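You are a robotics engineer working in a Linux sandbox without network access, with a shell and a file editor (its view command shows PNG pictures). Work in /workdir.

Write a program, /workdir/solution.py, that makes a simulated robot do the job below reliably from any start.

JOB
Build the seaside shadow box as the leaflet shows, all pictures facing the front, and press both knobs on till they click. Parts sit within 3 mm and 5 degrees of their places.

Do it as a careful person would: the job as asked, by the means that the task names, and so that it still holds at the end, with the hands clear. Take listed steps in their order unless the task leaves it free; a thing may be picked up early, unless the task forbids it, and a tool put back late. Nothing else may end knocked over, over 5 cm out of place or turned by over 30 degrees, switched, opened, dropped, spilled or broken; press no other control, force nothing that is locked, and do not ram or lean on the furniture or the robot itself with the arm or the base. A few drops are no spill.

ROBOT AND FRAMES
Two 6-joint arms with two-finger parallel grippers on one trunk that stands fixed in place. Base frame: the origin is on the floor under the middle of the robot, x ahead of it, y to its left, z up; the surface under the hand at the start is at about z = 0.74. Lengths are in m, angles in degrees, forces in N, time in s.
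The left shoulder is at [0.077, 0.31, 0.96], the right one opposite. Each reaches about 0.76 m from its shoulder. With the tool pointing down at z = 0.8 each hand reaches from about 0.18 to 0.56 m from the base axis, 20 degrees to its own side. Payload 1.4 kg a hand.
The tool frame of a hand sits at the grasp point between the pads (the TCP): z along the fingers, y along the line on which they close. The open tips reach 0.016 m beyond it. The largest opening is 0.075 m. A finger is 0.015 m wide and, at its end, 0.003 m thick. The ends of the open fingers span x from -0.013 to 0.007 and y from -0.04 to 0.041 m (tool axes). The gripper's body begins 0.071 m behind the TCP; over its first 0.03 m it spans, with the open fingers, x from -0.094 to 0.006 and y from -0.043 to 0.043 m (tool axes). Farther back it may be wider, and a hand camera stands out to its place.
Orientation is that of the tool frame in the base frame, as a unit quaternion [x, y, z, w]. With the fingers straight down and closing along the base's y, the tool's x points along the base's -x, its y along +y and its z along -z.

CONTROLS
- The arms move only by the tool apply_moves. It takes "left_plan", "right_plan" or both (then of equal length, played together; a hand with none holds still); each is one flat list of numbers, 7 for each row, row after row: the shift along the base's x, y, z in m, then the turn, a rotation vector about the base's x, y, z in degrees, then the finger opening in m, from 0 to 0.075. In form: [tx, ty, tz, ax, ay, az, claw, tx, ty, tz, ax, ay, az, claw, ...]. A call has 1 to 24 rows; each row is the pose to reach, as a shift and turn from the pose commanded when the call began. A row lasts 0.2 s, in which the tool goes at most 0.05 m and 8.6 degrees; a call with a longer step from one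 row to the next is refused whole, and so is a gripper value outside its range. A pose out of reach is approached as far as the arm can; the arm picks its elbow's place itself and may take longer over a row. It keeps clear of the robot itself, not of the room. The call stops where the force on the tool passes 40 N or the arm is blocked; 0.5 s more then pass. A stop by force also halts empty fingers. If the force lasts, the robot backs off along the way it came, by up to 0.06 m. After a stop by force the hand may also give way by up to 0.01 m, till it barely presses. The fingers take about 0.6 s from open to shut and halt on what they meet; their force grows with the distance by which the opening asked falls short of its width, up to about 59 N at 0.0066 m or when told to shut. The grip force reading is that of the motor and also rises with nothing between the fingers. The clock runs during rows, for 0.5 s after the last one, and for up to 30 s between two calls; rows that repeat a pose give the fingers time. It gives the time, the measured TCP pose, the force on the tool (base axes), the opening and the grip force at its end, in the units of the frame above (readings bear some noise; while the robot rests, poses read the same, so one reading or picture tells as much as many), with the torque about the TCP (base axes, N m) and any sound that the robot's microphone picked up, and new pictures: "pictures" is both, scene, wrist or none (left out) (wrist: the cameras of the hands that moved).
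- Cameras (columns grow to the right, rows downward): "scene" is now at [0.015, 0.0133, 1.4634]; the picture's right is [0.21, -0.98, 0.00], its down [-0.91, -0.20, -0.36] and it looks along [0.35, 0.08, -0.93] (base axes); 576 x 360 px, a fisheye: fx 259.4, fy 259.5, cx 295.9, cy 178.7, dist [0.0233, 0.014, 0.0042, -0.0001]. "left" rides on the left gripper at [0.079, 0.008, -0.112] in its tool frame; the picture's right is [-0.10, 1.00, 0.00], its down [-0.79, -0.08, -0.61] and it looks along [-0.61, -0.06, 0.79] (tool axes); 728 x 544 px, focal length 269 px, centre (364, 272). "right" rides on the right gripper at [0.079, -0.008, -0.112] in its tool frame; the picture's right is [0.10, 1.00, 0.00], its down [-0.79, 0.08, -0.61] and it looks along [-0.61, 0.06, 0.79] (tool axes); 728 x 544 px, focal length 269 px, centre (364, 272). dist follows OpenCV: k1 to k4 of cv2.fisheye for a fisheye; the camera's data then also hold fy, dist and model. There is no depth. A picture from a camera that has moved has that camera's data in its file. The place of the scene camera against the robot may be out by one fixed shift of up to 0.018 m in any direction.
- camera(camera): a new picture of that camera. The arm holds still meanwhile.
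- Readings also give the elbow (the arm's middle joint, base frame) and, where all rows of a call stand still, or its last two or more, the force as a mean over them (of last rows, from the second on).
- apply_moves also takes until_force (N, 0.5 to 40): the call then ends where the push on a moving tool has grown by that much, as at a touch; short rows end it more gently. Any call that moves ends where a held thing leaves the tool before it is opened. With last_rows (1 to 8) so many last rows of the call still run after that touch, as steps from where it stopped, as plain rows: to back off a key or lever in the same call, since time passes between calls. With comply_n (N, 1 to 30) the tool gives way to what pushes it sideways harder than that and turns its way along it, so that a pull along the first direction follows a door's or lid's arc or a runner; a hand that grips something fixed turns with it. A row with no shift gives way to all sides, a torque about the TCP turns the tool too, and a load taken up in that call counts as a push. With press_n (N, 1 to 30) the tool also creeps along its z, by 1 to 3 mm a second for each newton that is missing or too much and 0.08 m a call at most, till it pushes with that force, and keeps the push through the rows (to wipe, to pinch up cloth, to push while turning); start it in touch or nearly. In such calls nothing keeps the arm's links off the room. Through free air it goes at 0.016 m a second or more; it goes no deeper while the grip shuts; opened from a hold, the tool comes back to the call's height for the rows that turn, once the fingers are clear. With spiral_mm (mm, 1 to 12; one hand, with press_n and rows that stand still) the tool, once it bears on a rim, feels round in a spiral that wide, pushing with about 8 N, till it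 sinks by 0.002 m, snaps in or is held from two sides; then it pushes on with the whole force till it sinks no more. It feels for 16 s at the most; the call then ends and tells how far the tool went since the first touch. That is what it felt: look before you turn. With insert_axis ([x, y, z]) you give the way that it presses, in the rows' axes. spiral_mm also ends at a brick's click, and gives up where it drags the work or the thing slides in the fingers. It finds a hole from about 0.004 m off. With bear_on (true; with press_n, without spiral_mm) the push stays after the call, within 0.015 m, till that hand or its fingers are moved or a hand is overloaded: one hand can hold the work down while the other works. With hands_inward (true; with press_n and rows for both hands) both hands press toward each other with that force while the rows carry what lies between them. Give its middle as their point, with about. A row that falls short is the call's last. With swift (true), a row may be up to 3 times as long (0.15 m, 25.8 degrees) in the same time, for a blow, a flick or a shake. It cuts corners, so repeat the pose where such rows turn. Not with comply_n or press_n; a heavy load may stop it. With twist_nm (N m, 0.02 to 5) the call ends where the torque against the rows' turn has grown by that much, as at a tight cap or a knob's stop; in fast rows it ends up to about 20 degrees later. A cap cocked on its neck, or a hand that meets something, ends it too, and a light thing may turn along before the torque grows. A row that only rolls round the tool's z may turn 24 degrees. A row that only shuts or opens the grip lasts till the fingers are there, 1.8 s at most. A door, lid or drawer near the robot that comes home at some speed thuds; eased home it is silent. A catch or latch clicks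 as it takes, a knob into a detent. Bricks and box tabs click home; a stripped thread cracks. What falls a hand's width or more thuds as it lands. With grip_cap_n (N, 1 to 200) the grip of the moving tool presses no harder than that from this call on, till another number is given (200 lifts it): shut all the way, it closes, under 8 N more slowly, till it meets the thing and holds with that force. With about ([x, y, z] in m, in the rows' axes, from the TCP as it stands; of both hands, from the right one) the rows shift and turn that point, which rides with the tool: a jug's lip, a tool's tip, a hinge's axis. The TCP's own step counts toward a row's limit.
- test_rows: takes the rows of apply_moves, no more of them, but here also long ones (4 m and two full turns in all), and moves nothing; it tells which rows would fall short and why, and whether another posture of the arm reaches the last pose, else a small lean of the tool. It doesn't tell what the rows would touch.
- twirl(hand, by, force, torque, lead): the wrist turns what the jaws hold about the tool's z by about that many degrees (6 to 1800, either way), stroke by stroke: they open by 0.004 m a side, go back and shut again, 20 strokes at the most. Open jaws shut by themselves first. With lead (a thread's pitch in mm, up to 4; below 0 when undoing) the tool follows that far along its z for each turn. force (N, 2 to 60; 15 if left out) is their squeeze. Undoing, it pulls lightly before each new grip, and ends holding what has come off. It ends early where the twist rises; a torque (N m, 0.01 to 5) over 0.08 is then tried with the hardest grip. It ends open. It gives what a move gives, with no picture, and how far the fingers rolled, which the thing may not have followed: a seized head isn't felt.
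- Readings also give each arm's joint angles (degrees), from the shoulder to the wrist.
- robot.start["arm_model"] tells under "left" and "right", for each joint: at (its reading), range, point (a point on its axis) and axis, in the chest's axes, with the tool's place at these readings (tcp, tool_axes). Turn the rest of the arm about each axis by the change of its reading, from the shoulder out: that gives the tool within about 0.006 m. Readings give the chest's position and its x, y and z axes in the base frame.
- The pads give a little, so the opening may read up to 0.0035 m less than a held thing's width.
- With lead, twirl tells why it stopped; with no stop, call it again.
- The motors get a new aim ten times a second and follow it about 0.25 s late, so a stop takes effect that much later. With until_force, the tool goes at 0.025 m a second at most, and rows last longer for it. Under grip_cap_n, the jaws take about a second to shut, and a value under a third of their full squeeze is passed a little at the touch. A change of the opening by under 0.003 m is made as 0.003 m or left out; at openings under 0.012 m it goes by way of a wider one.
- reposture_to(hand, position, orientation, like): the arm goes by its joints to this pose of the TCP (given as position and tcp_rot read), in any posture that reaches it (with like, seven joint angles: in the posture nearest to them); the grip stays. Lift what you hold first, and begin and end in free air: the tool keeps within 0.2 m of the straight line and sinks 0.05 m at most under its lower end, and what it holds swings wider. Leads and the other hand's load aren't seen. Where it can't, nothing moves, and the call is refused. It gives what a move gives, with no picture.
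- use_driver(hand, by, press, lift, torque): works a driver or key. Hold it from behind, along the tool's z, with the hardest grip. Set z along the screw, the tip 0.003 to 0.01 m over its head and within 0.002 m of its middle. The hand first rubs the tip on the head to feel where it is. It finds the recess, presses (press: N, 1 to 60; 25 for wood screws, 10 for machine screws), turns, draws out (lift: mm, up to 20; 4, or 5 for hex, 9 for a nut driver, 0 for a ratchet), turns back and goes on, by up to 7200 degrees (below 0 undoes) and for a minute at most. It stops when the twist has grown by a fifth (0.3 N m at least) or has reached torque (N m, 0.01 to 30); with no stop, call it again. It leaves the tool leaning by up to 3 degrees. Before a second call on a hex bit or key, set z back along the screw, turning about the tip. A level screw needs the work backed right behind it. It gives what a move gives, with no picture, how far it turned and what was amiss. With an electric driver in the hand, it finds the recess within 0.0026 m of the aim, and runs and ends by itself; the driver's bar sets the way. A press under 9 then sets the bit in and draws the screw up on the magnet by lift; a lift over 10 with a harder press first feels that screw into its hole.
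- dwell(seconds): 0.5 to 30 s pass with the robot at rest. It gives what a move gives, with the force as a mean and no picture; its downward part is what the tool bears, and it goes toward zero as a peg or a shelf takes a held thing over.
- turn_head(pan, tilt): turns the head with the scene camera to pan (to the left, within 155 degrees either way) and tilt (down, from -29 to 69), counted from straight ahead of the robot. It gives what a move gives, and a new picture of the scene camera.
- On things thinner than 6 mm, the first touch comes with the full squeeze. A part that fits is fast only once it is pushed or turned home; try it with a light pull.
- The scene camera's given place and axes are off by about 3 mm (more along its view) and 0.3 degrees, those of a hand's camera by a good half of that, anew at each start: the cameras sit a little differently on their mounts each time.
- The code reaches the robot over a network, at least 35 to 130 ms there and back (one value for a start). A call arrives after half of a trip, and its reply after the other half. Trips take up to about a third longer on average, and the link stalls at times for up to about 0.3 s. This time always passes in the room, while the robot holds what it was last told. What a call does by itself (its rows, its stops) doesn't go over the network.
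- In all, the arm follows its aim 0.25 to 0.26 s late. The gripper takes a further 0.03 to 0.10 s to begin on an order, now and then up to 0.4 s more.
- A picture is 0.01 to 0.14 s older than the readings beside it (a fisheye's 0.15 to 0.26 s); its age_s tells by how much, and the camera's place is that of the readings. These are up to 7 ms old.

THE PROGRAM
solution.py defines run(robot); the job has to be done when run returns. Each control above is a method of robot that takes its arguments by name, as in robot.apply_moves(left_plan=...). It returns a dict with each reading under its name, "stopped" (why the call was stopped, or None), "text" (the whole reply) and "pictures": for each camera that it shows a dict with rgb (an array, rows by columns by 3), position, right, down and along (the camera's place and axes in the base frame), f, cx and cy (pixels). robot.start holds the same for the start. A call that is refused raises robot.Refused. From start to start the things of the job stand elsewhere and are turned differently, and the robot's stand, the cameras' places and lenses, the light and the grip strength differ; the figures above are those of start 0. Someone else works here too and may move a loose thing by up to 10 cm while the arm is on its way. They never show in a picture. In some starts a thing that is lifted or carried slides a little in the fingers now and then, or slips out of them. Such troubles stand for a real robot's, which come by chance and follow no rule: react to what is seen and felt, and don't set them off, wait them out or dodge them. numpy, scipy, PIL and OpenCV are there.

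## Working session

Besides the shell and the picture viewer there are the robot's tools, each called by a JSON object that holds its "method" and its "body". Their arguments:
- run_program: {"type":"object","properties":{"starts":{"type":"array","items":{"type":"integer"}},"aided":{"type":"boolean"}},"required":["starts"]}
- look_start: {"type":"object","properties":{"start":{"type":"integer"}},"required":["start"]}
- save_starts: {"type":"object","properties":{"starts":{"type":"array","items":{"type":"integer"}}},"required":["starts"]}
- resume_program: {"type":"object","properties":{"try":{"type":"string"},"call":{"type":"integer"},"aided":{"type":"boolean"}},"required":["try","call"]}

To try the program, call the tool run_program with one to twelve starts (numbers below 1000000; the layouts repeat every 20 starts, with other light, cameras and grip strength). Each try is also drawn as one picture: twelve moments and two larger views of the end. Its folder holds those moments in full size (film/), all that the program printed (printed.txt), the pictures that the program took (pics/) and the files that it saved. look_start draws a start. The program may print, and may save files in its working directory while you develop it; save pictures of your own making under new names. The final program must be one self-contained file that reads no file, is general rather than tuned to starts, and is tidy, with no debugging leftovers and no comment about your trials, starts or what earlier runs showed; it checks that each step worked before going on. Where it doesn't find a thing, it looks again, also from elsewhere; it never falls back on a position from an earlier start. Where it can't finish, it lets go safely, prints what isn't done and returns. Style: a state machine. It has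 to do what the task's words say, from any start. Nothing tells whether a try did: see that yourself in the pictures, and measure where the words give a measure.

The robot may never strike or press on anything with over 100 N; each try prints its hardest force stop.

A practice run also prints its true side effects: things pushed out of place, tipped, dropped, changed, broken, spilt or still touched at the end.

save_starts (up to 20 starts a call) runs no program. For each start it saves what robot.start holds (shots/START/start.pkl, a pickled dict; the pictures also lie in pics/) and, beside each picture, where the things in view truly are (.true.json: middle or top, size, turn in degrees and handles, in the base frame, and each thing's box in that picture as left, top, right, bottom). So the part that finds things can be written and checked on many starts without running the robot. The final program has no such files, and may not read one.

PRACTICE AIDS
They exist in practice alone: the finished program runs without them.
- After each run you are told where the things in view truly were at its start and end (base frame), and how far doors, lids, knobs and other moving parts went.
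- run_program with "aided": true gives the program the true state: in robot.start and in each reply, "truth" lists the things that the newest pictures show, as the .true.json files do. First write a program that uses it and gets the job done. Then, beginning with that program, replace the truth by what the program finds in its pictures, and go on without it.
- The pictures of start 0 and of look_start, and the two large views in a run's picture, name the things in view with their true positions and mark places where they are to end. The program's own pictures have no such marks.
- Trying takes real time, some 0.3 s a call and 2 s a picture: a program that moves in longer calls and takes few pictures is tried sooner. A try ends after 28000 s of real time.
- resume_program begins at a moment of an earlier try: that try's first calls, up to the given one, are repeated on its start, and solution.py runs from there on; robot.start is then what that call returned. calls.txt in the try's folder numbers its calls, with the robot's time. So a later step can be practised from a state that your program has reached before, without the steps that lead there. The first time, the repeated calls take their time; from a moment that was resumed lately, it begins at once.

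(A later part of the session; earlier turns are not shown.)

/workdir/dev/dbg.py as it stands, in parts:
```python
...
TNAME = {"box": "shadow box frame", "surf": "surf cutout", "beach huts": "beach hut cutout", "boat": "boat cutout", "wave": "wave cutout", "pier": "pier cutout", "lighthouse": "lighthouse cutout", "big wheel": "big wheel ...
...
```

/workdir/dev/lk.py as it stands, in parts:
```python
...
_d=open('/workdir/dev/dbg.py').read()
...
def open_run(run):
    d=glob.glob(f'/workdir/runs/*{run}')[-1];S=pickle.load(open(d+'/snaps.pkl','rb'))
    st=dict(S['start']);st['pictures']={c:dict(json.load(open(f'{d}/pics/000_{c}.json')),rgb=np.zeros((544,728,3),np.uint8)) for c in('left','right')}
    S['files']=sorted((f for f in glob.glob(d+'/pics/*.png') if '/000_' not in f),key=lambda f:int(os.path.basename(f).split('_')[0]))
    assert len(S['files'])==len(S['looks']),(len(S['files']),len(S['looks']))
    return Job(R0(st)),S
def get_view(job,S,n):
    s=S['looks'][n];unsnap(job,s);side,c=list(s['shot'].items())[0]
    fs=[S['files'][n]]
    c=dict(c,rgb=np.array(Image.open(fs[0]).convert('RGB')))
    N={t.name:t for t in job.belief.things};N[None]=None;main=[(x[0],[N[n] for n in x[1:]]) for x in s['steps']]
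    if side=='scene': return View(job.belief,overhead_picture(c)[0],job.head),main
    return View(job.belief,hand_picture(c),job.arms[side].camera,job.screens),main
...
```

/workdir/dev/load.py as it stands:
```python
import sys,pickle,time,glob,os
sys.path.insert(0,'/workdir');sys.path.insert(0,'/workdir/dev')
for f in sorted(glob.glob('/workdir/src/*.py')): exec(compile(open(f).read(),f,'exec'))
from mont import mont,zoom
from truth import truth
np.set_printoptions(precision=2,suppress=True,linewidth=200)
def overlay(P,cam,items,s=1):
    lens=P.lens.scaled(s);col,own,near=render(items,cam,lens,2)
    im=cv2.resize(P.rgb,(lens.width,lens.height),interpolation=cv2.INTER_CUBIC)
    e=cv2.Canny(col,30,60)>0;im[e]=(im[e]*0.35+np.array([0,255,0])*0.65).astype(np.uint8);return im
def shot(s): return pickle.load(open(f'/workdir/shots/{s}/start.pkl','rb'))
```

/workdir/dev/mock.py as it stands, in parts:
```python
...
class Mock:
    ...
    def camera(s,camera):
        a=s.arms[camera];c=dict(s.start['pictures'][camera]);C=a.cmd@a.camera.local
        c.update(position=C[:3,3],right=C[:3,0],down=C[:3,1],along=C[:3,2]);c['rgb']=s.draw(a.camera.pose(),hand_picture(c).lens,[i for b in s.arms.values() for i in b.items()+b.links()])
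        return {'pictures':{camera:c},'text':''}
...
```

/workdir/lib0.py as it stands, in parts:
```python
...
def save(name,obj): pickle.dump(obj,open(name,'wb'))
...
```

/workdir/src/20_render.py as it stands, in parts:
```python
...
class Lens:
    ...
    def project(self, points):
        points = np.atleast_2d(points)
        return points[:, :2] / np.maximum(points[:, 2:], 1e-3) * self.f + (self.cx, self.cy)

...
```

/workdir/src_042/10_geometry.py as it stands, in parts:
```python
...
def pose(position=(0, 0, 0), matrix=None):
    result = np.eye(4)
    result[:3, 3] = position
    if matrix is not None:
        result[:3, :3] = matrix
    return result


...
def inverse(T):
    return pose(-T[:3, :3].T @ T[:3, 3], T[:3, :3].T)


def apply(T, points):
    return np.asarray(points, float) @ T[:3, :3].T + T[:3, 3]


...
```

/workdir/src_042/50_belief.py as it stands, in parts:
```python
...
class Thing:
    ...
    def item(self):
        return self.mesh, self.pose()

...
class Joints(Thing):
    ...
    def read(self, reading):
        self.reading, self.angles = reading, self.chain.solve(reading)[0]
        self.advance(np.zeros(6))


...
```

```bash
cd /workdir; for s in 220 221 222; do echo "=== $s"; grep -E "DROP|FELL|RECOV|GIVEUP|salvage|meeting|face_off|TROUBLE|Traceback|STATE (retrieve|hand_over|put_back|make_way)" runs/044_start$s/log.txt | sed -e "s/'size.*'yaw'/'yaw'/" -e "s/'name': '[a-z ]*', //" -e "s/, 'box.*//" | cut -c1-190 | awk '{k=$0; sub(/^ *[0-9]+ +[0-9]+ /,"",k); if (!(k in seen) || k ~ /injected/) print; seen[k]=1}' | grep -v injected | head -70; done
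```

```text
=== 220
  54  121 DROP surf share 0.33 (0.315 0.266 0.867)
  60  130 FELL surf {'centre': [0.31, 0.274, 0.76], 'yaw': -70.0, 'tilt': 0, 'foot_top_z': [0.747, 0.772]}
  66  175 STATE retrieve surf 
  66  176     salvage ('left', '(-18 0 14)', 'z(0.26 0.00 -0.97)', 'clasp', None, 'open 0.024') 1s
 101  243 RECOVERED surf err(1 1 -1) y-0.1 t1/0
 114  261 DROP beach huts share 0.49 (0.285 0.059 0.843)
 122  270 FELL beach huts {'centre': [0.287, 0.073, 0.763], 'yaw': -42.0, 'tilt': 0, 'foot_top_z': [0.74, 0.785]}
 128  293 STATE retrieve beach huts 
 128  293     salvage ('right', '(0 0 28)', 'z(-0.26 0.00 -0.97)', 'clasp', None, 'open 0.024') 0s
 139  311 STATE make_way beach huts 
 194  436 RECOVERED beach huts err(0 2 -0) y0.4 t0/0
 231  510 DROP boat share 0.54 (0.336 0.078 0.885)
 237  516 FELL boat {'centre': [0.312, 0.063, 0.742], 'yaw': -42.0, 'tilt': 90, 'foot_top_z': [0.74, 0.744]}
 243  537 STATE retrieve boat 
 243  538     meeting None 0s
 243  538     meeting ('(0.470 -0.039 0.920)', 'z(0.00 0.82 -0.57)', 'grip', '(0 0 32)', 'z(0.00 0.00 -1.00)') 0s
 243  538     salvage ('right', '(-0 -0 10)', 'z(-0.00 -0.97 -0.26)', 'clasp', 0.018000000000000002, 'open 0.038') 1s
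 259  556 STATE hand_over boat 
 260  557     meeting ('(0.470 -0.039 0.920)', 'z(-0.00 0.82 -0.57)', 'grip', '(0 0 32)', 'z(0.00 0.00 -1.00)') 0s
 267  575     face_off (-3.5 -0.3 0.7)(-0.9 0.2 2.2) boat at (0.454 -0.022 0.927) yaw-146 tilt49 err(1 3 -1) y-0.7 t49/48
 271  580     face_off (-0.2 -0.8 0.1)(-0.2 0.2 0.1) boat at (0.454 -0.022 0.927) yaw-146 tilt49 err(1 3 -0) y-0.5 t49/48
 305  645 RECOVERED boat err(-1 0 -0) y-0.1 t0/0
 320  675 DROP wave share 0.65 (0.368 0.135 0.888)
 328  685 FELL wave {'centre': [0.36, 0.14, 0.749], 'yaw': 103.0, 'tilt': 90, 'foot_top_z': [0.747, 0.751]}
 351  821 TROUBLE the dropped wave is not in sight
 364  891 STATE retrieve wave 
 364  892     meeting ('(0.330 -0.039 0.920)', 'z(0.71 0.41 -0.57)', 'grip', '(0 0 20)', 'z(-0.26 0.00 -0.97)') 0s
 364  892     salvage ('right', '(-55 -3 23)', 'z(0.26 -0.97 -0.00)', 'clasp', 0.0265, 'open 0.046') 1s
 377  917 STATE hand_over wave 
 385  938     face_off (0.6 0.8 -0.8)(-1.3 1.2 0.7) wave at (0.311 0.007 0.882) yaw120 tilt39 err(-0 -1 1) y-0.4 t39/38
 389  943     face_off (0.7 -0.0 -1.1)(0.1 -0.3 -0.1) wave at (0.311 0.007 0.882) yaw120 tilt39 err(-0 -1 1) y-0.5 t39/38
 424 1031 RECOVERED wave err(-1 1 -0) y-0.3 t1/0
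 439 1054 DROP pier share 0.31 (0.378 0.259 0.874)
 446 1064 FELL pier {'centre': [0.507, 0.436, 0.742], 'yaw': 132.0, 'tilt': 90, 'foot_top_z': [0.74, 0.744]}
 464 1144 TROUBLE the dropped pier is not in sight
 558 1516 GIVEUP pier {'centre': [0.507, 0.436, 0.742], 'yaw': 132.0, 'tilt': 90, 'foot_top_z': [0.74, 0.744]}
 573 1540 DROP lighthouse share 0.80 (0.325 0.025 0.871)
 579 1547 FELL lighthouse {'centre': [0.325, 0.009, 0.756], 'yaw': 16.0, 'tilt': 72, 'foot_top_z': [0.739, 0.774]}
 591 1605 STATE retrieve lighthouse 
 591 1605     meeting ('(0.470 -0.039 0.920)', 'z(0.00 0.82 -0.57)', 'grip', '(0 0 54)', 'z(0.00 0.00 -1.00)') 0s
 591 1605     salvage ('right', '(-0 -3 14)', 'z(-0.00 -0.97 -0.26)', 'clasp', 0.035500000000000004, 'open 0.056') 1s
 596 1616 TROUBLE the lighthouse is not in sight
 610 1667     salvage ('right', '(-0 -4 36)', 'z(-0.00 -1.00 -0.00)', 'clasp', 0.018600000000000002, 'open 0.039') 1s
 623 1689 STATE hand_over lighthouse 
 632 1714     face_off (0.4 0.9 0.4)(-0.2 0.1 -3.9) lighthouse at (0.468 -0.024 0.919) yaw-167 tilt45 err(-0 2 -0) y-0.7 t45/43
 638 1721     face_off (0.6 -0.6 -0.9)(-0.1 -0.1 0.7) lighthouse at (0.468 -0.025 0.919) yaw-166 tilt45 err(-0 1 -0) y-0.1 t45/43
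 674 1798 RECOVERED lighthouse err(-1 1 -1) y-0.4 t0/0
 687 1821 DROP big wheel share 0.30 (0.349 0.165 0.820)
 695 1832 FELL big wheel {'centre': [0.365, 0.094, 0.748], 'yaw': -180.0, 'tilt': 98, 'foot_top_z': [0.74, 0.757]}
 701 1859 STATE retrieve big wheel 
 701 1860     meeting ('(0.330 -0.039 0.920)', 'z(-0.41 0.71 -0.57)', 'grip', '(0 0 60)', 'z(0.00 0.00 -1.00)') 0s
 701 1860     salvage ('right', '(-0 4 58)', 'z(-0.00 1.00 -0.00)', 'clasp', 0.058, 'open 0.075') 1s
 713 1882 STATE hand_over big wheel 
 725 1912     face_off (1.3 -2.2 -0.6)(-0.4 -0.4 0.2) big wheel at (0.332 -0.038 0.901) yaw29 tilt35 err(-2 1 -1) y-0.0 t35/36
 731 1918     face_off (-0.4 -0.4 -0.1)(-0.2 0.1 -0.0) big wheel at (0.331 -0.038 0.901) yaw29 tilt35 err(-3 1 0) y-0.1 t35/36
 763 1982 RECOVERED big wheel err(-1 2 -1) y-0.4 t0/0
 789 2019 RECOVERED wave err(-2 1 -0) y0.0 t0/0
 803 2051 TROUBLE the fingers closed to 0.0 mm on the pier
 880 2171 DROP left side panel share 0.32 (0.460 0.176 0.873)
 883 2173 GIVEUP left side panel {'centre': [0.465, 0.172, 0.792], 'yaw': -92.0, 'tilt': 0, 'foot_top_z': [0.747, 0.837]}
 895 2189 DROP right side panel share 0.22 (0.467 0.281 0.838)
 901 2195 FELL right side panel {'centre': [0.487, 0.304, 0.797], 'yaw': -92.0, 'tilt': 26, 'foot_top_z': [0.755, 0.838]}
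 905 2224 STATE retrieve right side panel 
 905 2224     salvage None 0s
 905 2224 TROUBLE the fallen right side panel cannot be gripped
 932 2315 GIVEUP right side panel {'centre': [0.487, 0.304, 0.797], 'yaw': -92.0, 'tilt': 26, 'foot_top_z': [0.755, 0.838]}
 944 2334 DROP sky share 0.35 (0.478 -0.243 0.833)
 950 2341 FELL sky {'centre': [0.498, -0.251, 0.755], 'yaw': -82.0, 'tilt': 90, 'foot_top_z': [0.74, 0.77]}
 956 2378 STATE retrieve sky 
 956 2378 TROUBLE the fallen sky cannot be gripped
=== 221
  55  111 DROP surf share 0.61 (0.404 0.086 0.853)
  61  118 FELL surf {'centre': [0.418, 0.138, 0.749], 'yaw': -94.0, 'tilt': 90, 'foot_top_z': [0.747, 0.751]}
  78  228 STATE retrieve surf 
  78  228     meeting ('(0.330 -0.067 0.920)', 'z(0.48 -0.84 -0.26)', 'grip', '(18 0 15)', 'z(-0.50 0.00 -0.87)') 0s
  78  228     salvage ('left', '(-18 0 12)', 'z(0.26 0.97 -0.00)', 'clasp', 0.025, 'open 0.039') 1s
  89  245 TROUBLE the surf is not in sight
  97  258 FELL surf {'centre': [0.412, 0.137, 0.749], 'yaw': -97.0, 'tilt': 90, 'foot_top_z': [0.747, 0.751]}
 103  292     salvage ('left', '(-18 0 12)', 'z(0.26 0.97 -0.00)', 'clasp', 0.025, 'open 0.045') 1s
 112  307 STATE hand_over surf 
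 113  309     meeting ('(0.400 -0.067 0.920)', 'z(-0.00 -0.97 -0.26)', 'grip', '(18 0 15)', 'z(-0.50 0.00 -0.87)') 0s
 120  325     face_off (0.3 0.5 -5.7)(0.2 -0.2 -0.8) surf at (0.383 -0.085 0.918) yaw-159 tilt26 err(9 1 2) y0.8 t26/27
 124  332     face_off (0.7 -0.0 -0.6)(-0.0 0.0 -0.0) surf at (0.382 -0.085 0.917) yaw-159 tilt27 err(8 1 2) y0.8 t27/27
 128  337 STATE make_way surf 
 188  458 RECOVERED surf err(6 -1 -1) y0.6 t1/0
 227  529 DROP beach huts share 0.67 (0.383 -0.005 0.853)
 233  536 FELL beach huts {'centre': [0.332, 0.084, 0.747], 'yaw': 129.0, 'tilt': 97, 'foot_top_z': [0.739, 0.755]}
 239  556 STATE retrieve beach huts 
 239  557     meeting ('(0.330 -0.067 0.920)', 'z(-0.48 -0.84 -0.26)', 'grip', '(0 0 28)', 'z(0.26 0.00 -0.97)') 0s
 239  557     salvage ('left', '(-0 1 3)', 'z(-0.00 1.00 -0.00)', 'clasp', 0.03, 'open 0.050') 1s
 246  567 STATE hand_over beach huts 
 256  589     face_off (-2.4 -1.8 -2.6)(0.1 -0.2 -1.0) beach huts at (0.311 -0.075 0.933) yaw137 tilt43 err(6 -1 1) y-0.0 t43/43
 260  594     face_off (0.2 -0.2 -0.0)(0.1 0.1 -0.1) beach huts at (0.311 -0.075 0.932) yaw137 tilt43 err(6 -1 0) y0.0 t43/43
 292  654 RECOVERED beach huts err(8 -1 -2) y0.7 t0/0
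 304  675 DROP boat share 0.75 (0.446 -0.014 0.861)
 310  682 FELL boat {'centre': [0.398, 0.016, 0.751], 'yaw': -116.0, 'tilt': 99, 'foot_top_z': [0.735, 0.766]}
 331  757 TROUBLE the dropped boat is not in sight
 437 1109 GIVEUP boat {'centre': [0.398, 0.016, 0.751], 'yaw': -116.0, 'tilt': 99, 'foot_top_z': [0.735, 0.766]}
 450 1135 DROP wave share 0.37 (0.435 0.163 0.826)
 456 1143 FELL wave {'centre': [0.41, 0.18, 0.755], 'yaw': -79.0, 'tilt': 79, 'foot_top_z': [0.746, 0.764]}
 468 1224 STATE retrieve wave 
 468 1225     meeting ('(0.470 -0.067 0.920)', 'z(0.41 -0.71 -0.57)', 'grip', '(11 0 20)', 'z(0.26 0.00 -0.97)') 0s
 468 1225     salvage ('left', '(-55 -4 23)', 'z(0.00 -1.00 -0.00)', 'clasp', 0.0265, 'open 0.046') 1s
 477 1250 STATE hand_over wave 
 485 1272     face_off (-2.6 2.0 -4.6)(1.9 -0.1 0.2) wave at (0.523 -0.061 0.927) yaw12 tilt42 err(7 -0 1) y0.6 t42/42
 492 1280     face_off (-0.3 0.1 -1.0)(0.6 0.1 -0.0) wave at (0.522 -0.061 0.926) yaw12 tilt42 err(6 0 0) y0.6 t42/43
 520 1343 RECOVERED wave err(7 1 -1) y0.5 t1/0
 537 1374 DROP pier share 0.42 (0.452 0.183 0.820)
 543 1382 FELL pier {'centre': [0.499, 0.215, 0.756], 'yaw': -148.0, 'tilt': 101, 'foot_top_z': [0.744, 0.768]}
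 549 1408 STATE retrieve pier 
 549 1408     meeting ('(0.470 -0.067 0.980)', 'z(-0.00 -0.97 -0.26)', 'grip', '(-12 0 37)', 'z(0.00 0.00 -1.00)') 0s
 549 1408     salvage ('left', '(-0 1 3)', 'z(-0.00 0.87 0.50)', 'clasp', 0.038, 'open 0.058') 0s
 558 1423 STATE hand_over pier 
 566 1437     face_off (3.0 1.0 -0.9)(-0.1 -0.7 -0.7) pier at (0.457 -0.099 0.990) yaw171 tilt54 err(7 -0 1) y-0.0 t54/54
 571 1443     face_off (0.2 -0.0 -0.5)(-0.4 0.2 -0.2) pier at (0.456 -0.100 0.989) yaw171 tilt54 err(6 -1 -0) y-0.2 t54/54
 577 1450 STATE make_way pier 
 631 1568 RECOVERED pier err(6 0 -1) y-0.6 t0/0
 669 1644 DROP lighthouse share 0.82 (0.428 -0.011 0.872)
 675 1652 FELL lighthouse {'centre': [0.339, 0.02, 0.742], 'yaw': 63.0, 'tilt': 90, 'foot_top_z': [0.74, 0.744]}
 681 1679 STATE retrieve lighthouse 
 681 1679     meeting None 0s
 681 1680     salvage None 1s
 681 1680 TROUBLE the fallen lighthouse cannot be gripped
 715 1776 GIVEUP lighthouse {'centre': [0.339, 0.02, 0.742], 'yaw': 63.0, 'tilt': 90, 'foot_top_z': [0.74, 0.744]}
 730 1799 DROP big wheel share 0.83 (0.423 0.002 0.851)
 736 1808 FELL big wheel {'centre': [0.1, 0.008, 0.163], 'yaw': -174.0, 'tilt': 81, 'foot_top_z': [0.131, 0.195]}
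 755 1910 TROUBLE the dropped big wheel is not in sight
 760 1921 FELL big wheel None
 853 2387 GIVEUP big wheel None
 889 2446 DROP left side panel share 0.28 (0.497 0.123 0.794)
 895 2453 FELL left side panel {'centre': [0.465, 0.122, 0.758], 'yaw': -91.0, 'tilt': 101, 'foot_top_z': [0.747, 0.768]}
 901 2486 STATE retrieve left side panel 
 901 2486     salvage None 0s
 901 2486 TROUBLE the fallen left side panel cannot be gripped
 935 2598 GIVEUP left side panel {'centre': [0.465, 0.122, 0.758], 'yaw': -91.0, 'tilt': 101, 'foot_top_z': [0.747, 0.768]}
 947 2620 DROP right side panel share 0.34 (0.531 0.193 0.792)
 953 2629 FELL right side panel {'centre': [0.551, 0.218, 0.762], 'yaw': -88.0, 'tilt': 99, 'foot_top_z': [0.753, 0.772]}
 958 2658 STATE retrieve right side panel 
 958 2658 TROUBLE the fallen right side panel cannot be gripped
 963 2669 FELL right side panel {'centre': [0.465, 0.122, 0.758], 'yaw': -91.0, 'tilt': 100, 'foot_top_z': [0.748, 0.768]}
 992 2760 GIVEUP right side panel {'centre': [0.465, 0.122, 0.758], 'yaw': -91.0, 'tilt': 100, 'foot_top_z': [0.748, 0.768]}
=== 222
  55  128 DROP surf share 0.28 (0.275 0.215 0.841)
  61  137 FELL surf {'centre': [0.257, 0.227, 0.76], 'yaw': -74.0, 'tilt': 0, 'foot_top_z': [0.747, 0.772]}
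  67  182 STATE retrieve surf 
  67  182     salvage ('left', '(0 0 14)', 'z(0.26 0.00 -0.97)', 'clasp', None, 'open 0.024') 0s
  71  193 TROUBLE the surf is not in sight
 132  321 RECOVERED surf err(4 5 -1) y-0.2 t1/0
 142  338 DROP beach huts share 0.34 (0.249 0.056 0.826)
 149  348 FELL beach huts {'centre': [0.213, 0.065, 0.77], 'yaw': -56.0, 'tilt': 0, 'foot_top_z': [0.747, 0.792]}
 156  373 STATE retrieve beach huts 
 156  373     salvage ('left', '(0 0 27)', 'z(0.00 0.00 -1.00)', 'clasp', None, 'open 0.024') 0s
 188  428 RECOVERED beach huts err(4 4 -1) y0.3 t1/0
 201  447 DROP boat share 0.79 (0.348 -0.048 0.830)
 209  458 FELL boat {'centre': [0.257, 0.009, 0.759], 'yaw': 143.0, 'tilt': 124, 'foot_top_z': [0.723, 0.794]}
 228  525 TROUBLE the dropped boat is not in sight
 326  838 GIVEUP boat {'centre': [0.257, 0.009, 0.759], 'yaw': 143.0, 'tilt': 124, 'foot_top_z': [0.723, 0.794]}
 342  872 DROP wave share 0.84 (0.344 0.014 0.884)
 348  879 FELL wave {'centre': [0.312, 0.02, 0.753], 'yaw': 40.0, 'tilt': 91, 'foot_top_z': [0.747, 0.758]}
 354  919 STATE retrieve wave 
 354  921     meeting None 0s
 354  921     meeting ('(0.400 -0.055 0.920)', 'z(-0.41 -0.71 -0.57)', 'grip', '(-11 0 22)', 'z(0.50 0.00 -0.87)') 0s
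 354  921     salvage ('left', '(55 4 23)', 'z(0.00 1.00 -0.00)', 'clasp', 0.0265, 'open 0.046') 2s
 360  938 STATE hand_over wave 
 361  940     meeting ('(0.400 -0.055 0.920)', 'z(-0.41 -0.71 -0.57)', 'grip', '(-11 0 20)', 'z(0.26 0.00 -0.97)') 0s
 369  962     face_off (-0.6 0.8 0.4)(0.2 0.2 -0.7) wave at (0.401 -0.101 0.954) yaw90 tilt78 err(3 4 -1) y0.2 t78/79
 374  969     face_off (-0.8 0.1 -0.4)(0.1 0.2 -0.1) wave at (0.401 -0.101 0.954) yaw90 tilt78 err(2 4 -1) y-0.1 t78/79
 404 1048 RECOVERED wave err(4 5 -0) y0.7 t1/0
 416 1068 DROP pier share 0.22 (0.349 0.269 0.874)
 422 1076 FELL pier {'centre': [0.346, 0.263, 0.778], 'yaw': -88.0, 'tilt': 0, 'foot_top_z': [0.747, 0.808]}
 466 1179 RECOVERED pier err(3 5 -1) y0.2 t1/0
 476 1198 DROP lighthouse share 0.28 (0.343 0.089 0.820)
 484 1211 FELL lighthouse {'centre': [0.331, 0.162, 0.749], 'yaw': 25.0, 'tilt': 90, 'foot_top_z': [0.747, 0.751]}
 495 1267 STATE retrieve lighthouse 
 495 1268     meeting ('(0.400 -0.055 0.920)', 'z(-0.41 -0.71 -0.57)', 'grip', '(0 0 54)', 'z(0.00 0.00 -1.00)') 0s
 495 1268     salvage ('left', '(-0 1 14)', 'z(-0.00 1.00 -0.00)', 'clasp', 0.035500000000000004, 'open 0.056') 0s
 499 1278 TROUBLE the fingers have come down on something by the lighthouse
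 507 1297     salvage ('left', '(-0 1 3)', 'z(-0.00 1.00 -0.00)', 'clasp', 0.022, 'open 0.042') 0s
 514 1310 STATE hand_over lighthouse 
 523 1333     face_off (0.2 0.2 2.3)(-4.2 -8.3 0.9) lighthouse at (0.373 -0.084 0.945) yaw144 tilt41 err(4 4 -2) y1.2 t41/38
 531 1343     face_off (-2.3 -0.9 -1.4)(-0.2 0.2 -2.0) lighthouse at (0.374 -0.084 0.944) yaw143 tilt41 err(4 3 -3) y-0.1 t41/38
 569 1423 RECOVERED lighthouse err(4 5 -1) y0.7 t0/0
 580 1442 DROP big wheel share 0.22 (0.347 0.166 0.813)
 586 1450 FELL big wheel {'centre': [0.356, 0.182, 0.796], 'yaw': -86.0, 'tilt': 18, 'foot_top_z': [0.747, 0.846]}
 592 1477 STATE retrieve big wheel 
 592 1477     salvage ('left', '(0 0 60)', 'z(0.00 0.00 -1.00)', 'clasp', None, 'open 0.024') 0s
 626 1536 RECOVERED big wheel err(4 6 -1) y-0.1 t0/0
 640 1565 DROP left side panel share 0.40 (0.394 0.147 0.876)
 646 1574 FELL left side panel {'centre': [0.365, 0.097, 0.757], 'yaw': -80.0, 'tilt': 81, 'foot_top_z': [0.747, 0.767]}
 652 1606 STATE retrieve left side panel 
 652 1606     salvage None 0s
 652 1606 TROUBLE the fallen left side panel cannot be gripped
 686 1703 GIVEUP left side panel {'centre': [0.365, 0.097, 0.757], 'yaw': -80.0, 'tilt': 81, 'foot_top_z': [0.747, 0.767]}
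 701 1724 DROP right side panel share 0.30 (0.433 0.237 0.811)
 707 1732 FELL right side panel {'centre': [0.364, 0.26, 0.756], 'yaw': -90.0, 'tilt': 81, 'foot_top_z': [0.747, 0.766]}
 712 1763 STATE retrieve right side panel 
 712 1763 TROUBLE the fallen right side panel cannot be gripped
 739 1850 GIVEUP right side panel {'centre': [0.364, 0.26, 0.756], 'yaw': -90.0, 'tilt': 81, 'foot_top_z': [0.747, 0.766]}
 751 1868 DROP sky share 0.29 (0.467 -0.307 0.826)
 757 1876 FELL sky {'centre': [0.451, -0.343, 0.761], 'yaw': -92.0, 'tilt': 90, 'foot_top_z': [0.759, 0.763]}
 776 2014 TROUBLE the dropped sky is not in sight
 837 2394 STATE retrieve sky 
 837 2394 TROUBLE the fallen sky cannot be gripped
 846 2423 GIVEUP sky {'centre': [0.451, -0.343, 0.761], 'yaw': -92.0, 'tilt': 90, 'foot_top_z': [0.759, 0.763]}
 858 2439 DROP pane share 0.35 (0.407 -0.328 0.842)
 863 2444 FELL pane {'centre': [0.42, -0.361, 0.765], 'yaw': -91.0, 'tilt': 90, 'foot_top_z': [0.763, 0.767]}
 868 2490 STATE retrieve pane 
 868 2490 TROUBLE the fallen pane cannot be gripped
 895 2609 GIVEUP pane {'centre': [0.42, -0.361, 0.765], 'yaw': -91.0, 'tilt': 90, 'foot_top_z': [0.763, 0.767]}
```

```bash
cd /workdir && grep -hE "FELL (left|right|sky|pane)" runs/043_start*/log.txt | sed -e "s/'size.*'yaw'/'yaw'/" -e "s/'name': '[a-z ]*', //" -e "s/, 'box.*//" | cut -c10-170; cat dev/lk.py; cat dev/falls.py
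```

```text
 FELL left side panel {'centre': [0.511, 0.056, 0.745], 'yaw': 31.0, 'tilt': 93, 'foot_top_z': [0.74, 0.75]}
 FELL right side panel {'centre': [0.58, 0.361, 0.752], 'yaw': -96.0, 'tilt': 103, 'foot_top_z': [0.74, 0.765]}
 FELL sky {'centre': [0.458, -0.15, 0.755], 'yaw': -105.0, 'tilt': 86, 'foot_top_z': [0.74, 0.77]}
 FELL pane {'centre': [0.516, -0.147, 0.754], 'yaw': -106.0, 'tilt': 92, 'foot_top_z': [0.74, 0.768]}
 FELL left side panel {'centre': [0.356, -0.017, 0.761], 'yaw': -108.0, 'tilt': 82, 'foot_top_z': [0.74, 0.783]}
 FELL right side panel {'centre': [0.445, 0.257, 0.758], 'yaw': 6.0, 'tilt': 90, 'foot_top_z': [0.756, 0.76]}
 FELL sky {'centre': [0.526, -0.204, 0.76], 'yaw': -91.0, 'tilt': 114, 'foot_top_z': [0.74, 0.78]}
 FELL pane {'centre': [0.013, -0.223, 0.048], 'yaw': -163.0, 'tilt': 90, 'foot_top_z': [0.046, 0.05]}
 FELL left side panel {'centre': [0.424, 0.073, 0.764], 'yaw': -83.0, 'tilt': 67, 'foot_top_z': [0.741, 0.787]}
 FELL right side panel {'centre': [0.48, 0.317, 0.779], 'yaw': -105.0, 'tilt': 47, 'foot_top_z': [0.747, 0.811]}
 FELL sky {'centre': [0.406, -0.144, 0.752], 'yaw': -123.0, 'tilt': 86, 'foot_top_z': [0.747, 0.758]}
 FELL pane {'centre': [0.502, -0.269, 0.761], 'yaw': -100.0, 'tilt': 90, 'foot_top_z': [0.759, 0.763]}
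 FELL left side panel {'centre': [0.43, 0.065, 0.759], 'yaw': -82.0, 'tilt': 80, 'foot_top_z': [0.741, 0.778]}
 FELL right side panel {'centre': [0.431, 0.065, 0.759], 'yaw': -82.0, 'tilt': 80, 'foot_top_z': [0.741, 0.778]}
 FELL sky {'centre': [0.528, -0.36, 0.792], 'yaw': -85.0, 'tilt': 0, 'foot_top_z': [0.747, 0.837]}
 FELL pane {'centre': [0.496, -0.328, 0.794], 'yaw': -85.0, 'tilt': 40, 'foot_top_z': [0.759, 0.83]}
 FELL left side panel {'centre': [0.546, 0.265, 0.792], 'yaw': -90.0, 'tilt': 0, 'foot_top_z': [0.747, 0.837]}
 FELL right side panel {'centre': [0.534, 0.166, 0.752], 'yaw': -104.0, 'tilt': 90, 'foot_top_z': [0.74, 0.764]}
 FELL sky {'centre': [0.517, -0.148, 0.793], 'yaw': -101.0, 'tilt': 2, 'foot_top_z': [0.747, 0.838]}
 FELL pane {'centre': [0.512, -0.181, 0.763], 'yaw': -96.0, 'tilt': 86, 'foot_top_z': [0.757, 0.768]}
"""usage: lk.py RUN LOOK[,LOOK..] [crop x0,y0,x1,y1] : picture beside overlay after refit"""
exec(open('/workdir/dev/load.py').read())
import json
from PIL import Image
_d=open('/workdir/dev/dbg.py').read()
exec(_d[_d.index('def f3'):_d.index('TNAME')]);exec(_d[_d.index('def unsnap'):_d.index('def wrap_method')])
class R0:
    def __init__(s,start): s.start=start
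def open_run(run):
    d=glob.glob(f'/workdir/runs/*{run}')[-1];S=pickle.load(open(d+'/snaps.pkl','rb'))
    st=dict(S['start']);st['pictures']={c:dict(json.load(open(f'{d}/pics/000_{c}.json')),rgb=np.zeros((544,728,3),np.uint8)) for c in('left','right')}
    S['files']=sorted((f for f in glob.glob(d+'/pics/*.png') if '/000_' not in f),key=lambda f:int(os.path.basename(f).split('_')[0]))
    assert len(S['files'])==len(S['looks']),(len(S['files']),len(S['looks']))
    return Job(R0(st)),S
def get_view(job,S,n):
    s=S['looks'][n];unsnap(job,s);side,c=list(s['shot'].items())[0]
    fs=[S['files'][n]]
    c=dict(c,rgb=np.array(Image.open(fs[0]).convert('RGB')))
    N={t.name:t for t in job.belief.things};N[None]=None;main=[(x[0],[N[n] for n in x[1:]]) for x in s['steps']]
    if side=='scene': return View(job.belief,overhead_picture(c)[0],job.head),main
    return View(job.belief,hand_picture(c),job.arms[side].camera,job.screens),main
if __name__=='__main__':
    job,S=open_run(sys.argv[1]);rows=[]
    box=[int(x) for x in sys.argv[3].split(',')] if len(sys.argv)>3 else [200,130,530,420]
    for n in map(int,sys.argv[2].split(',')):
        v,main=get_view(job,S,n);m=[getattr(job,f)(v,*a) for f,a in main];print(n,[vars(x) if isinstance(x,Match) else x for x in m])
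        k=min(10,760/(box[2]-box[0]));o=overlay(v.picture,v.camera.pose(),[t.item() for t in job.kit.things()]+v.screens(),k)
        raw=cv2.resize(v.picture.rgb,o.shape[1::-1],interpolation=cv2.INTER_CUBIC);sl=np.s_[int(box[1]*k):int(box[3]*k),int(box[0]*k):int(box[2]*k)]
        rows.append(np.hstack([raw[sl],o[sl]]))
    Image.fromarray(np.vstack(rows)).save('/workdir/v/a.png')
exec(open('/workdir/dev/lk.py').read().split("if __name__")[0])
import re
tiles=[]
for d in sorted(glob.glob('runs/%s_start*'%sys.argv[1])):
    job,S=open_run(d.split('/')[1]); t=None
    for l in open(d+'/log.txt'):
        if ' FELL ' in l: t=eval(l[l.index('{'):]) if '{' in l else None
        m=re.search(r'SHOT (.*) (\d+)$',l)
        if m:
            v,_=get_view(job,S,int(m[2])); p=v.picture.lens.project(apply(inverse(v.camera.pose()),t['centre']))[0].astype(int)
            im=np.pad(v.picture.rgb,((200,200),(200,200),(0,0)))[p[1]+200-85:p[1]+200+85,p[0]+200-95:p[0]+200+95].copy()
            cv2.putText(im,'%s %s#%s t%d'%(d[-3:],m[1][:7],m[2],t['tilt']),(2,12),0,0.42,(255,255,0),1)
            tiles.append(im)
tiles+= [np.zeros_like(tiles[0])]*(-len(tiles)%8)
Image.fromarray(np.vstack([np.hstack(tiles[i:i+8]) for i in range(0,len(tiles),8)])).save('v/a.png');print(len(tiles))
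```

```bash
cd /workdir && grep -A28 -E "FELL boat" runs/044_start221/log.txt | head -36 | cut -c1-170; echo; grep -B8 -E "TROUBLE the (surf|lighthouse) is not in sight" runs/044_start22*/log.txt | cut -c14-190
```

```text
 310  682 FELL boat {'name': 'boat cutout', 'centre': [0.398, 0.016, 0.751], 'size': [0.044, 0.004, 0.062], 'yaw': -116.0, 'tilt': 99, 'foot_top_z': [0.735, 0.766]}
 310  682 STATE rummage boat 
 312  687   reach left (0.453 0.066 0.944) (-1.4 -1.5 0.1)(-0.3 0.2 0.2) q (32 27 80 59 75 -93) off (-0.6 0.1 0.3 -0.6 -0.9 -0.6) w12.0
 313  688   look#73L box  500:0.93:0.93 d2.8 (1.1 -1.5 -0.8)(-0.0 -0.1 -0.0) err(7 -0 -0) y0.6 t0/0 
 313  693     rummage False  boat at (0.408 0.026 0.761) yaw-128 tilt68 err(10 10 10) y-12.1 t68/99 5s
 315  699   reach left (0.426 -0.126 0.947) (-1.7 1.4 -0.1)(-0.1 0.2 0.1) q (48 48 48 60 99 83) off (-0.6 0.0 0.3 -0.5 -0.9 -0.5) w12.0
 316  701   look#74L box  500:0.94:0.96 d4.4 (-0.1 -1.9 2.0)(-0.4 0.0 0.2) err(7 -0 -0) y0.6 t0/0 
 316  707     rummage False  boat at (0.405 0.017 0.748) yaw-115 tilt99 err(7 1 -3) y0.7 t99/99 6s
 318  711   reach left (0.396 0.038 0.946) (-1.0 1.8 0.5)(-0.0 -0.0 -0.1) q (38 29 75 60 89 -0) off (-0.6 0.1 0.3 -0.4 -0.8 -0.7) w12.0
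 319  712   look#75L box  500:0.91:0.96 d2.3 (0.8 2.5 -0.5)(0.2 -0.1 0.2) err(7 -0 -0) y0.6 t0/0 
 319  717     rummage False  boat at (0.405 0.020 0.747) yaw-113 tilt89 err(7 4 -4) y2.6 t89/99 4s
 321  721   reach left (0.506 -0.066 0.917) (0.1 -1.7 -1.6)(-0.6 0.2 -0.3) q (41 50 51 57 79 -104) off (-0.6 0.2 0.2 -0.5 -0.9 -0.7) w12.0
 322  723   look#76L box  500:0.87:0.91 d2.6 (-0.4 -2.0 0.3)(-0.3 -0.2 -0.0) err(6 -0 -0) y0.6 t0/0 
 322  728     rummage False  boat at (0.402 0.018 0.736) yaw-113 tilt100 err(4 2 -15) y3.0 t100/99 5s
 326  736   reach left (0.186 0.480 0.990) (0.0 -0.6 -0.5)(-0.5 0.2 0.0) q (-55 -3 105 78 91 0) off (-0.7 0.2 0.2 -0.4 -0.9 -0.7) w12.0
 328  740   reach right (0.453 -0.102 0.948) (1.0 -1.2 1.9)(-0.2 0.3 0.3) q (26 19 90 54 72 -94) off (0.5 0.1 -0.2 3.5 1.4 -3.0) w16.1
 329  741   look#77R box  500:0.93:0.96 d2.9 (0.5 1.4 -0.1)(0.2 -0.3 0.3) err(6 -0 -0) y0.6 t0/0 
 329  748     rummage False  boat at (0.405 0.007 0.760) yaw-13 tilt56 err(7 -9 9) y-76.5 t56/99 6s
 330  751   reach right (0.415 -0.148 0.913) (0.5 -0.0 -0.1)(0.0 -0.2 0.1) q (15 10 111 35 58 -45) off (0.5 0.1 -0.3 3.6 1.5 -2.9) w16.1
 331  752   look#78R box  500:0.93:0.97 d2.3 (0.2 -1.6 -0.2)(-0.0 0.1 -0.2) err(6 -0 -0) y0.6 t0/0 
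 331  757     rummage False  boat at (0.368 -0.105 0.769) yaw-21 tilt48 err(-30 -121 18) y-84.8 t48/99 4s
 331  757 TROUBLE the dropped boat is not in sight
 331  757 STATE recover boat 
 332  759   jaws 12.0 (0.1 0.0 -0.0)(0.0 -0.0 0.0) F(0.7 0.8 0.4) T(-0.04 0.00 -0.01)
 333  760   jaws 16.1 (0.3 0.1 -0.1)(0.1 0.0 0.2) F(1.9 0.4 0.2) T(-0.03 0.02 -0.01)
 333  760 STATE survey boat 
 335  763   reach right (0.186 -0.480 0.990) (0.0 -0.3 -1.1)(-0.0 0.6 0.0) q (-59 -5 106 75 88 -1) off (0.5 0.1 -0.2 3.5 1.4 -2.9) w16.1
 336  765 FELL boat {'name': 'boat cutout', 'centre': [0.398, 0.016, 0.751], 'size': [0.044, 0.004, 0.062], 'yaw': -116.0, 'tilt': 99, 'foot_top_z': [0.735, 0.766]}
 336  765 STATE rummage boat 
 338  769   reach left (0.453 0.066 0.944) (-1.9 1.8 1.2)(0.2 0.1 0.2) q (32 27 80 59 75 -93) off (-0.7 0.2 0.2 -0.4 -0.9 -0.7) w12.0
 339  770   look#80L box  500:0.93:0.94 d2.8 (-0.0 0.2 -1.9)(0.2 0.1 -0.1) err(6 -0 -0) y0.5 t0/0 
 339  775     rummage False  boat at (0.406 0.015 0.739) yaw-115 tilt95 err(8 -1 -12) y1.1 t95/99 5s
 341  781   reach left (0.426 -0.126 0.947) (-1.5 -0.2 1.1)(-0.2 -0.3 0.3) q (48 47 49 60 99 83) off (-0.7 0.1 0.2 -0.4 -0.9 -0.6) w12.0
 342  783   look#81L box  500:0.93:0.96 d4.4 (-0.2 -1.3 1.5)(-0.3 0.1 0.1) err(6 -0 -0) y0.5 t0/0 
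 342  787     rummage False  boat at (0.405 0.017 0.748) yaw-115 tilt99 err(7 1 -3) y0.8 t99/99 5s
 344  792   reach left (0.396 0.038 0.946) (-0.2 -0.1 1.2)(0.1 -0.3 -0.2) q (38 29 75 60 88 -1) off (-0.7 0.2 0.2 -0.4 -0.8 -0.7) w12.0

t220/log.txt- 591 1605 STATE retrieve lighthouse 
t220/log.txt- 591 1605     meeting ('(0.470 -0.039 0.920)', 'z(0.00 0.82 -0.57)', 'grip', '(0 0 54)', 'z(0.00 0.00 -1.00)') 0s
t220/log.txt- 591 1605     salvage ('right', '(-0 -3 14)', 'z(-0.00 -0.97 -0.26)', 'clasp', 0.035500000000000004, 'open 0.056') 1s
t220/log.txt- 591 1605   reach right (0.314 0.041 0.803) NO WAY
t220/log.txt- 593 1611   reach left (0.186 0.480 0.990) (0.8 -0.8 -1.3)(-0.0 -0.0 0.1) q (-58 -3 104 76 87 4) off (0.8 0.3 -0.2 2.6 2.8 -5.8) w12.0
t220/log.txt- 595 1615   reach right (0.314 0.041 0.803) (1.0 -0.8 0.8)(0.1 0.1 -0.0) q (57 51 72 60 94 -47) off (-0.0 0.1 0.0 -3.3 0.3 1.0) w55.2
t220/log.txt- 596 1616   look#145R box  500:0.88:0.84 d6.0 (-1.5 -1.1 0.9)(-0.1 0.4 0.2) err(-1 1 -0) y-0.2 t0/0 BAD:wave 338:0.23
t220/log.txt- 596 1616     spot lighthouse 455:0.33 d1.2 (0.0 0.0 0.0)(0.0 0.0 0.0) err(-1 2 -2) y-2.2 t72/72 => (9.7 77.9 -12.4)(70.3 -17.0 -19.3)
t220/log.txt: 596 1616 TROUBLE the lighthouse is not in sight

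t221/log.txt-  84  240   glide (-0.6 0.3 -1.0)(0.1 -0.0 -0.2) w39.1 F(-0.4 -0.9 1.1) T(-0.01 0.03 -0.03)
t221/log.txt-  85  241   look#19L cutout board  500:0.61:0.82 d2.0 (0.8 -0.8 -0.1)(0.1 -0.1 0.0) err(6 1 -1) y0.5 t0/0 
t221/log.txt-  85  241     spot surf 500:0.85 d0.6 (-0.5 -0.1 0.1)(0.4 -0.1 0.2) err(7 1 1) y0.7 t95/90 => (-0.6 226.3 -0.7)(-70.7 76.7 -69.2)
t221/log.txt-  86  242   settle 1 (-0.3 -0.3 -3.0)(0.6 0.1 -0.2) -> (-0.1 -0.4 -0.7)(0.5 0.2 0.1)
t221/log.txt-  87  243   jaws 0.0 (-1.4 4.2 -1.7)(-0.8 -0.1 0.1) F(0.1 0.1 1.5) T(0.01 -0.03 0.03)
t221/log.txt-  88  244   jaws 39.1 (1.0 -2.4 1.2)(0.6 0.2 -0.0) F(-1.7 0.5 1.2) T(-0.01 -0.01 -0.02)
t221/log.txt-  89  245   look#20L cutout board  500:0.82:0.92 d1.2 (0.0 -0.1 -0.4)(0.1 -0.0 -0.0) err(6 1 -1) y0.5 t0/0 
t221/log.txt-  89  245     spot surf 500:0.03 d0.5 (0.0 0.0 0.0)(0.0 0.0 0.0) err(13 2 1) y3.7 t95/90 => (-0.6 226.3 -0.6)(-70.7 76.7 -69.2)
t221/log.txt:  89  245 TROUBLE the surf is not in sight

t222/log.txt-  67  182     salvage ('left', '(0 0 14)', 'z(0.26 0.00 -0.97)', 'clasp', None, 'open 0.024') 0s
t222/log.txt-  68  188   reach left (0.259 0.247 0.820) (1.7 -0.8 -2.0)(-0.2 -0.3 -0.2) q (13 -5 146 32 74 -54) off (0.3 -0.2 -0.1 2.2 2.6 -5.1) w24.0
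t222/log.txt-  69  190   look#17L cutout board  500:0.92:0.92 d2.6 (-0.2 -1.3 -0.4)(-0.2 0.1 0.2) err(4 6 -1) y-0.1 t0/0 
t222/log.txt-  69  191     spot surf 358:0.62 d0.9 (0.1 0.1 0.0)(-0.0 0.0 0.0) err(3 6 -0) y0.4 t3/0 => (18.9 346.1 -4.9)(-2.0 2.4 -88.5)
t222/log.txt-  69  191   settle 0 (1.8 -2.0 -2.1)(-0.3 -0.1 0.0) -> (1.8 -2.0 -2.1)(-0.3 -0.1 0.0)
t222/log.txt-  70  192   glide (-0.7 -0.3 -0.3)(-0.0 0.1 0.2) w24.0 F(0.8 0.2 0.3) T(0.01 -0.02 -0.03)
t222/log.txt-  71  193   look#18L cutout board  500:0.86:0.87 d1.5 (1.4 -1.0 -0.0)(-0.2 0.0 -0.3) err(4 6 -1) y-0.1 t0/0 
t222/log.txt-  71  193     spot surf 500:0.39 d0.8 (0.0 0.0 0.0)(0.0 0.0 0.0) err(3 6 -0) y0.4 t3/0 => (18.9 346.1 -4.9)(-2.1 2.4 -88.5)
t222/log.txt:  71  193 TROUBLE the surf is not in sight

t222/log.txt-  80  218     salvage ('left', '(0 0 14)', 'z(0.26 0.00 -0.97)', 'clasp', None, 'open 0.024') 0s
t222/log.txt-  82  226   reach left (0.258 0.247 0.820) (0.8 -0.6 0.3)(-0.5 -0.0 -0.1) q (14 -6 148 30 74 -54) off (0.3 -0.2 -0.2 2.3 2.7 -5.0) w24.0
t222/log.txt-  83  227   look#21L cutout board  500:0.90:0.92 d3.0 (-1.3 -0.5 -0.5)(-0.2 0.2 0.2) err(4 6 -1) y-0.0 t0/0 
t222/log.txt-  83  228     spot surf 366:0.65 d1.0 (0.2 0.1 -0.1)(0.1 0.0 -0.0) err(3 6 -1) y0.3 t2/0 => (19.2 345.7 -5.1)(-1.5 1.9 -88.5)
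t222/log.txt-  83  228   settle 0 (0.1 -0.8 0.1)(-0.6 0.2 0.1) -> (0.1 -0.8 0.1)(-0.6 0.2 0.1)
t222/log.txt-  84  229   glide (0.0 0.1 -0.0)(-0.1 -0.0 0.2) w24.0 F(-0.2 0.9 1.2) T(0.00 0.03 -0.02)
t222/log.txt-  85  230   look#22L cutout board  500:0.83:0.87 d1.4 (1.2 -0.6 0.1)(-0.0 0.1 -0.2) err(4 6 -1) y-0.0 t0/0 
t222/log.txt-  85  230     spot surf 500:0.37 d0.8 (0.0 0.0 0.0)(0.0 0.0 0.0) err(3 6 -1) y0.3 t2/0 => (19.2 345.7 -5.1)(-1.5 1.9 -88.5)
t222/log.txt:  85  230 TROUBLE the surf is not in sight
```

```bash
cd /workdir && python3 - <<'EOF'
s=open('dev/lk.py').read()
s=s.replace("main=[(x[0],[N[n] for n in x[1:]]) for x in s['steps']]","main=[(x[0],[N[n] for n in x[1:]]) for x in s['steps'] if x[0]!='rummage']")
open('dev/lk.py','w').write(s)
open('dev/rm.py','w').write('''"""usage: rm.py RUN LOOKS : crops round the true place of the sought plate"""
exec(open('/workdir/dev/lk.py').read().split("if __name__")[0])
exec(_d[_d.index('TNAME'):_d.index('def vs_truth')])
tiles=[]
for arg in sys.argv[1:]:
    run,looks=arg.split(':');job,S=open_run(run)
    for n in map(int,looks.split(',')):
        v,main=get_view(job,S,n);p=job.todo[0]
        for f,a in main: getattr(job,f)(v,*a)
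        ts=[t for t in S['looks'][n]['truth'] if t['name']==TNAME[p.name]]
        c=min(ts,key=lambda t:np.linalg.norm(p.pose()[:3,3]-t['centre']))['centre'] if ts else p.pose()[:3,3]
        px=v.picture.lens.project(apply(inverse(v.camera.pose()),c))[0].astype(int);r=int(os.environ.get('R',75))
        o=overlay(v.picture,v.camera.pose(),[p.item()],2) if os.environ.get('O') else cv2.resize(v.picture.rgb,None,fx=2,fy=2,interpolation=cv2.INTER_CUBIC)
        im=np.pad(o,((600,600),(600,600),(0,0)))[2*px[1]+600-2*r:2*px[1]+600+2*r,2*px[0]+600-2*r:2*px[0]+600+2*r].copy()
        im=cv2.resize(im,(300,300),interpolation=cv2.INTER_AREA)
        cv2.putText(im,'%s#%d'%(run[-3:],n),(2,12),0,0.42,(255,255,0),1);tiles.append(im)
tiles+=[np.zeros_like(tiles[0])]*(-len(tiles)%5)
Image.fromarray(np.vstack([np.hstack(tiles[i:i+5]) for i in range(0,len(tiles),5)])).save('v/a.png')
''')
EOF
for x in "220 wave" "222 boat" "221 sky" "222 sky"; do set -- $x; grep -A70 -m1 "FELL $2" runs/044_start$1/log.txt | grep -E "look#|rummage (T|F)" | head -12 | cut -c1-120 | awk '/look#/{printf "%s ", $3; next}{$1="";$2="";print}'; done; grep FELL runs/044_start221/log.txt | grep sky | head -1
```

```text
look#75L   rummage False wave at (0.358 0.142 0.750) yaw103 tilt87 err(-2 2 1) y-0.3 t87/90 14s
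look#76L   rummage False wave at (0.361 0.144 0.752) yaw102 tilt92 err(1 4 3) y-0.6 t92/90 13s
look#77L   rummage False wave at (0.360 0.136 0.758) yaw103 tilt91 err(-0 -4 9) y-0.3 t91/90 15s
look#78L   rummage False wave at (0.358 0.143 0.751) yaw103 tilt86 err(-2 3 2) y0.2 t86/90 13s
look#79R   rummage False wave at (0.364 0.140 0.756) yaw104 tilt91 err(4 -0 7) y1.1 t91/90 14s
look#80R   rummage False wave at (0.356 0.139 0.752) yaw102 tilt89 err(-4 -1 3) y-0.8 t89/90 11s
look#55L   rummage False boat at (0.255 0.008 0.743) yaw86 tilt78 err(-2 -1 -16) y-57.4 t78/124 4s
look#56L   rummage False boat at (0.329 -0.137 0.766) yaw15 tilt6 err(72 -146 7) y51.7 t6/124 4s
look#57L   rummage False boat at (0.287 0.017 0.772) yaw-36 tilt30 err(30 8 13) y0.6 t30/124 4s
look#58L   rummage False boat at (0.253 0.020 0.776) yaw-37 tilt6 err(-4 11 17) y0.3 t6/124 5s
look#59R   rummage False boat at (0.290 -0.019 0.770) yaw-55 tilt11 err(33 -28 11) y-18.1 t11/124 4s
look#60R   rummage False boat at (0.369 -0.102 0.760) yaw7 tilt46 err(112 -111 1) y43.7 t46/124 4s
look#241R   rummage False sky at (0.543 -0.050 0.741) yaw165 tilt103 err(3 20 -31) y-8.5 t103/73 11s
look#242R   rummage False sky at (0.601 -0.397 0.790) yaw-83 tilt0 err(61 -327 18) y-77.1 t0/73 14s
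look#243R   rummage False sky at (0.601 -0.397 0.790) yaw-83 tilt0 err(61 -327 18) y-77.1 t0/73 15s
look#244R   rummage False sky at (0.376 0.017 0.781) yaw-5 tilt26 err(-164 87 9) y0.9 t26/73 12s
look#245L   rummage False sky at (0.532 -0.078 0.748) yaw-7 tilt78 err(-8 -8 -24) y-1.4 t78/73 13s
look#246L   rummage False sky at (0.543 -0.073 0.767) yaw-1 tilt69 err(3 -3 -5) y5.4 t69/73 11s
look#201R   rummage False sky at (0.544 -0.331 0.763) yaw-79 tilt115 err(93 12 2) y12.5 t115/90 12s
look#202R   rummage False sky at (0.457 -0.334 0.763) yaw-92 tilt89 err(6 9 2) y-0.2 t89/90 14s
look#203R   rummage False sky at (0.456 -0.338 0.762) yaw87 tilt89 err(5 5 1) y-0.7 t89/90 13s
look#204R   rummage False sky at (0.458 -0.337 0.752) yaw-95 tilt86 err(7 6 -9) y-2.7 t86/90 12s
look#205L   rummage False sky at (0.449 -0.330 0.765) yaw88 tilt90 err(-2 13 4) y0.2 t90/90 11s
look#206L   rummage False sky at (0.464 -0.326 0.771) yaw-92 tilt90 err(13 17 10) y0.0 t90/90 16s
1011 2791 FELL sky {'name': 'sky panel', 'centre': [0.54, -0.07, 0.772], 'size': [0.152, 0.004, 0.09], 'yaw': -6.0, 'tilt': 73, 'foot_top_z': [0.74, 0.805]}
```

```bash
cd /workdir && python3 dev/rm.py 044_start220:75,76,77,78,79 044_start221:73,74,75,76,77 044_start222:55,56,57,58,59 044_start221:241,242,243,245,246 044_start222:201,202,203,204,205
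```

```text
(no output)
```

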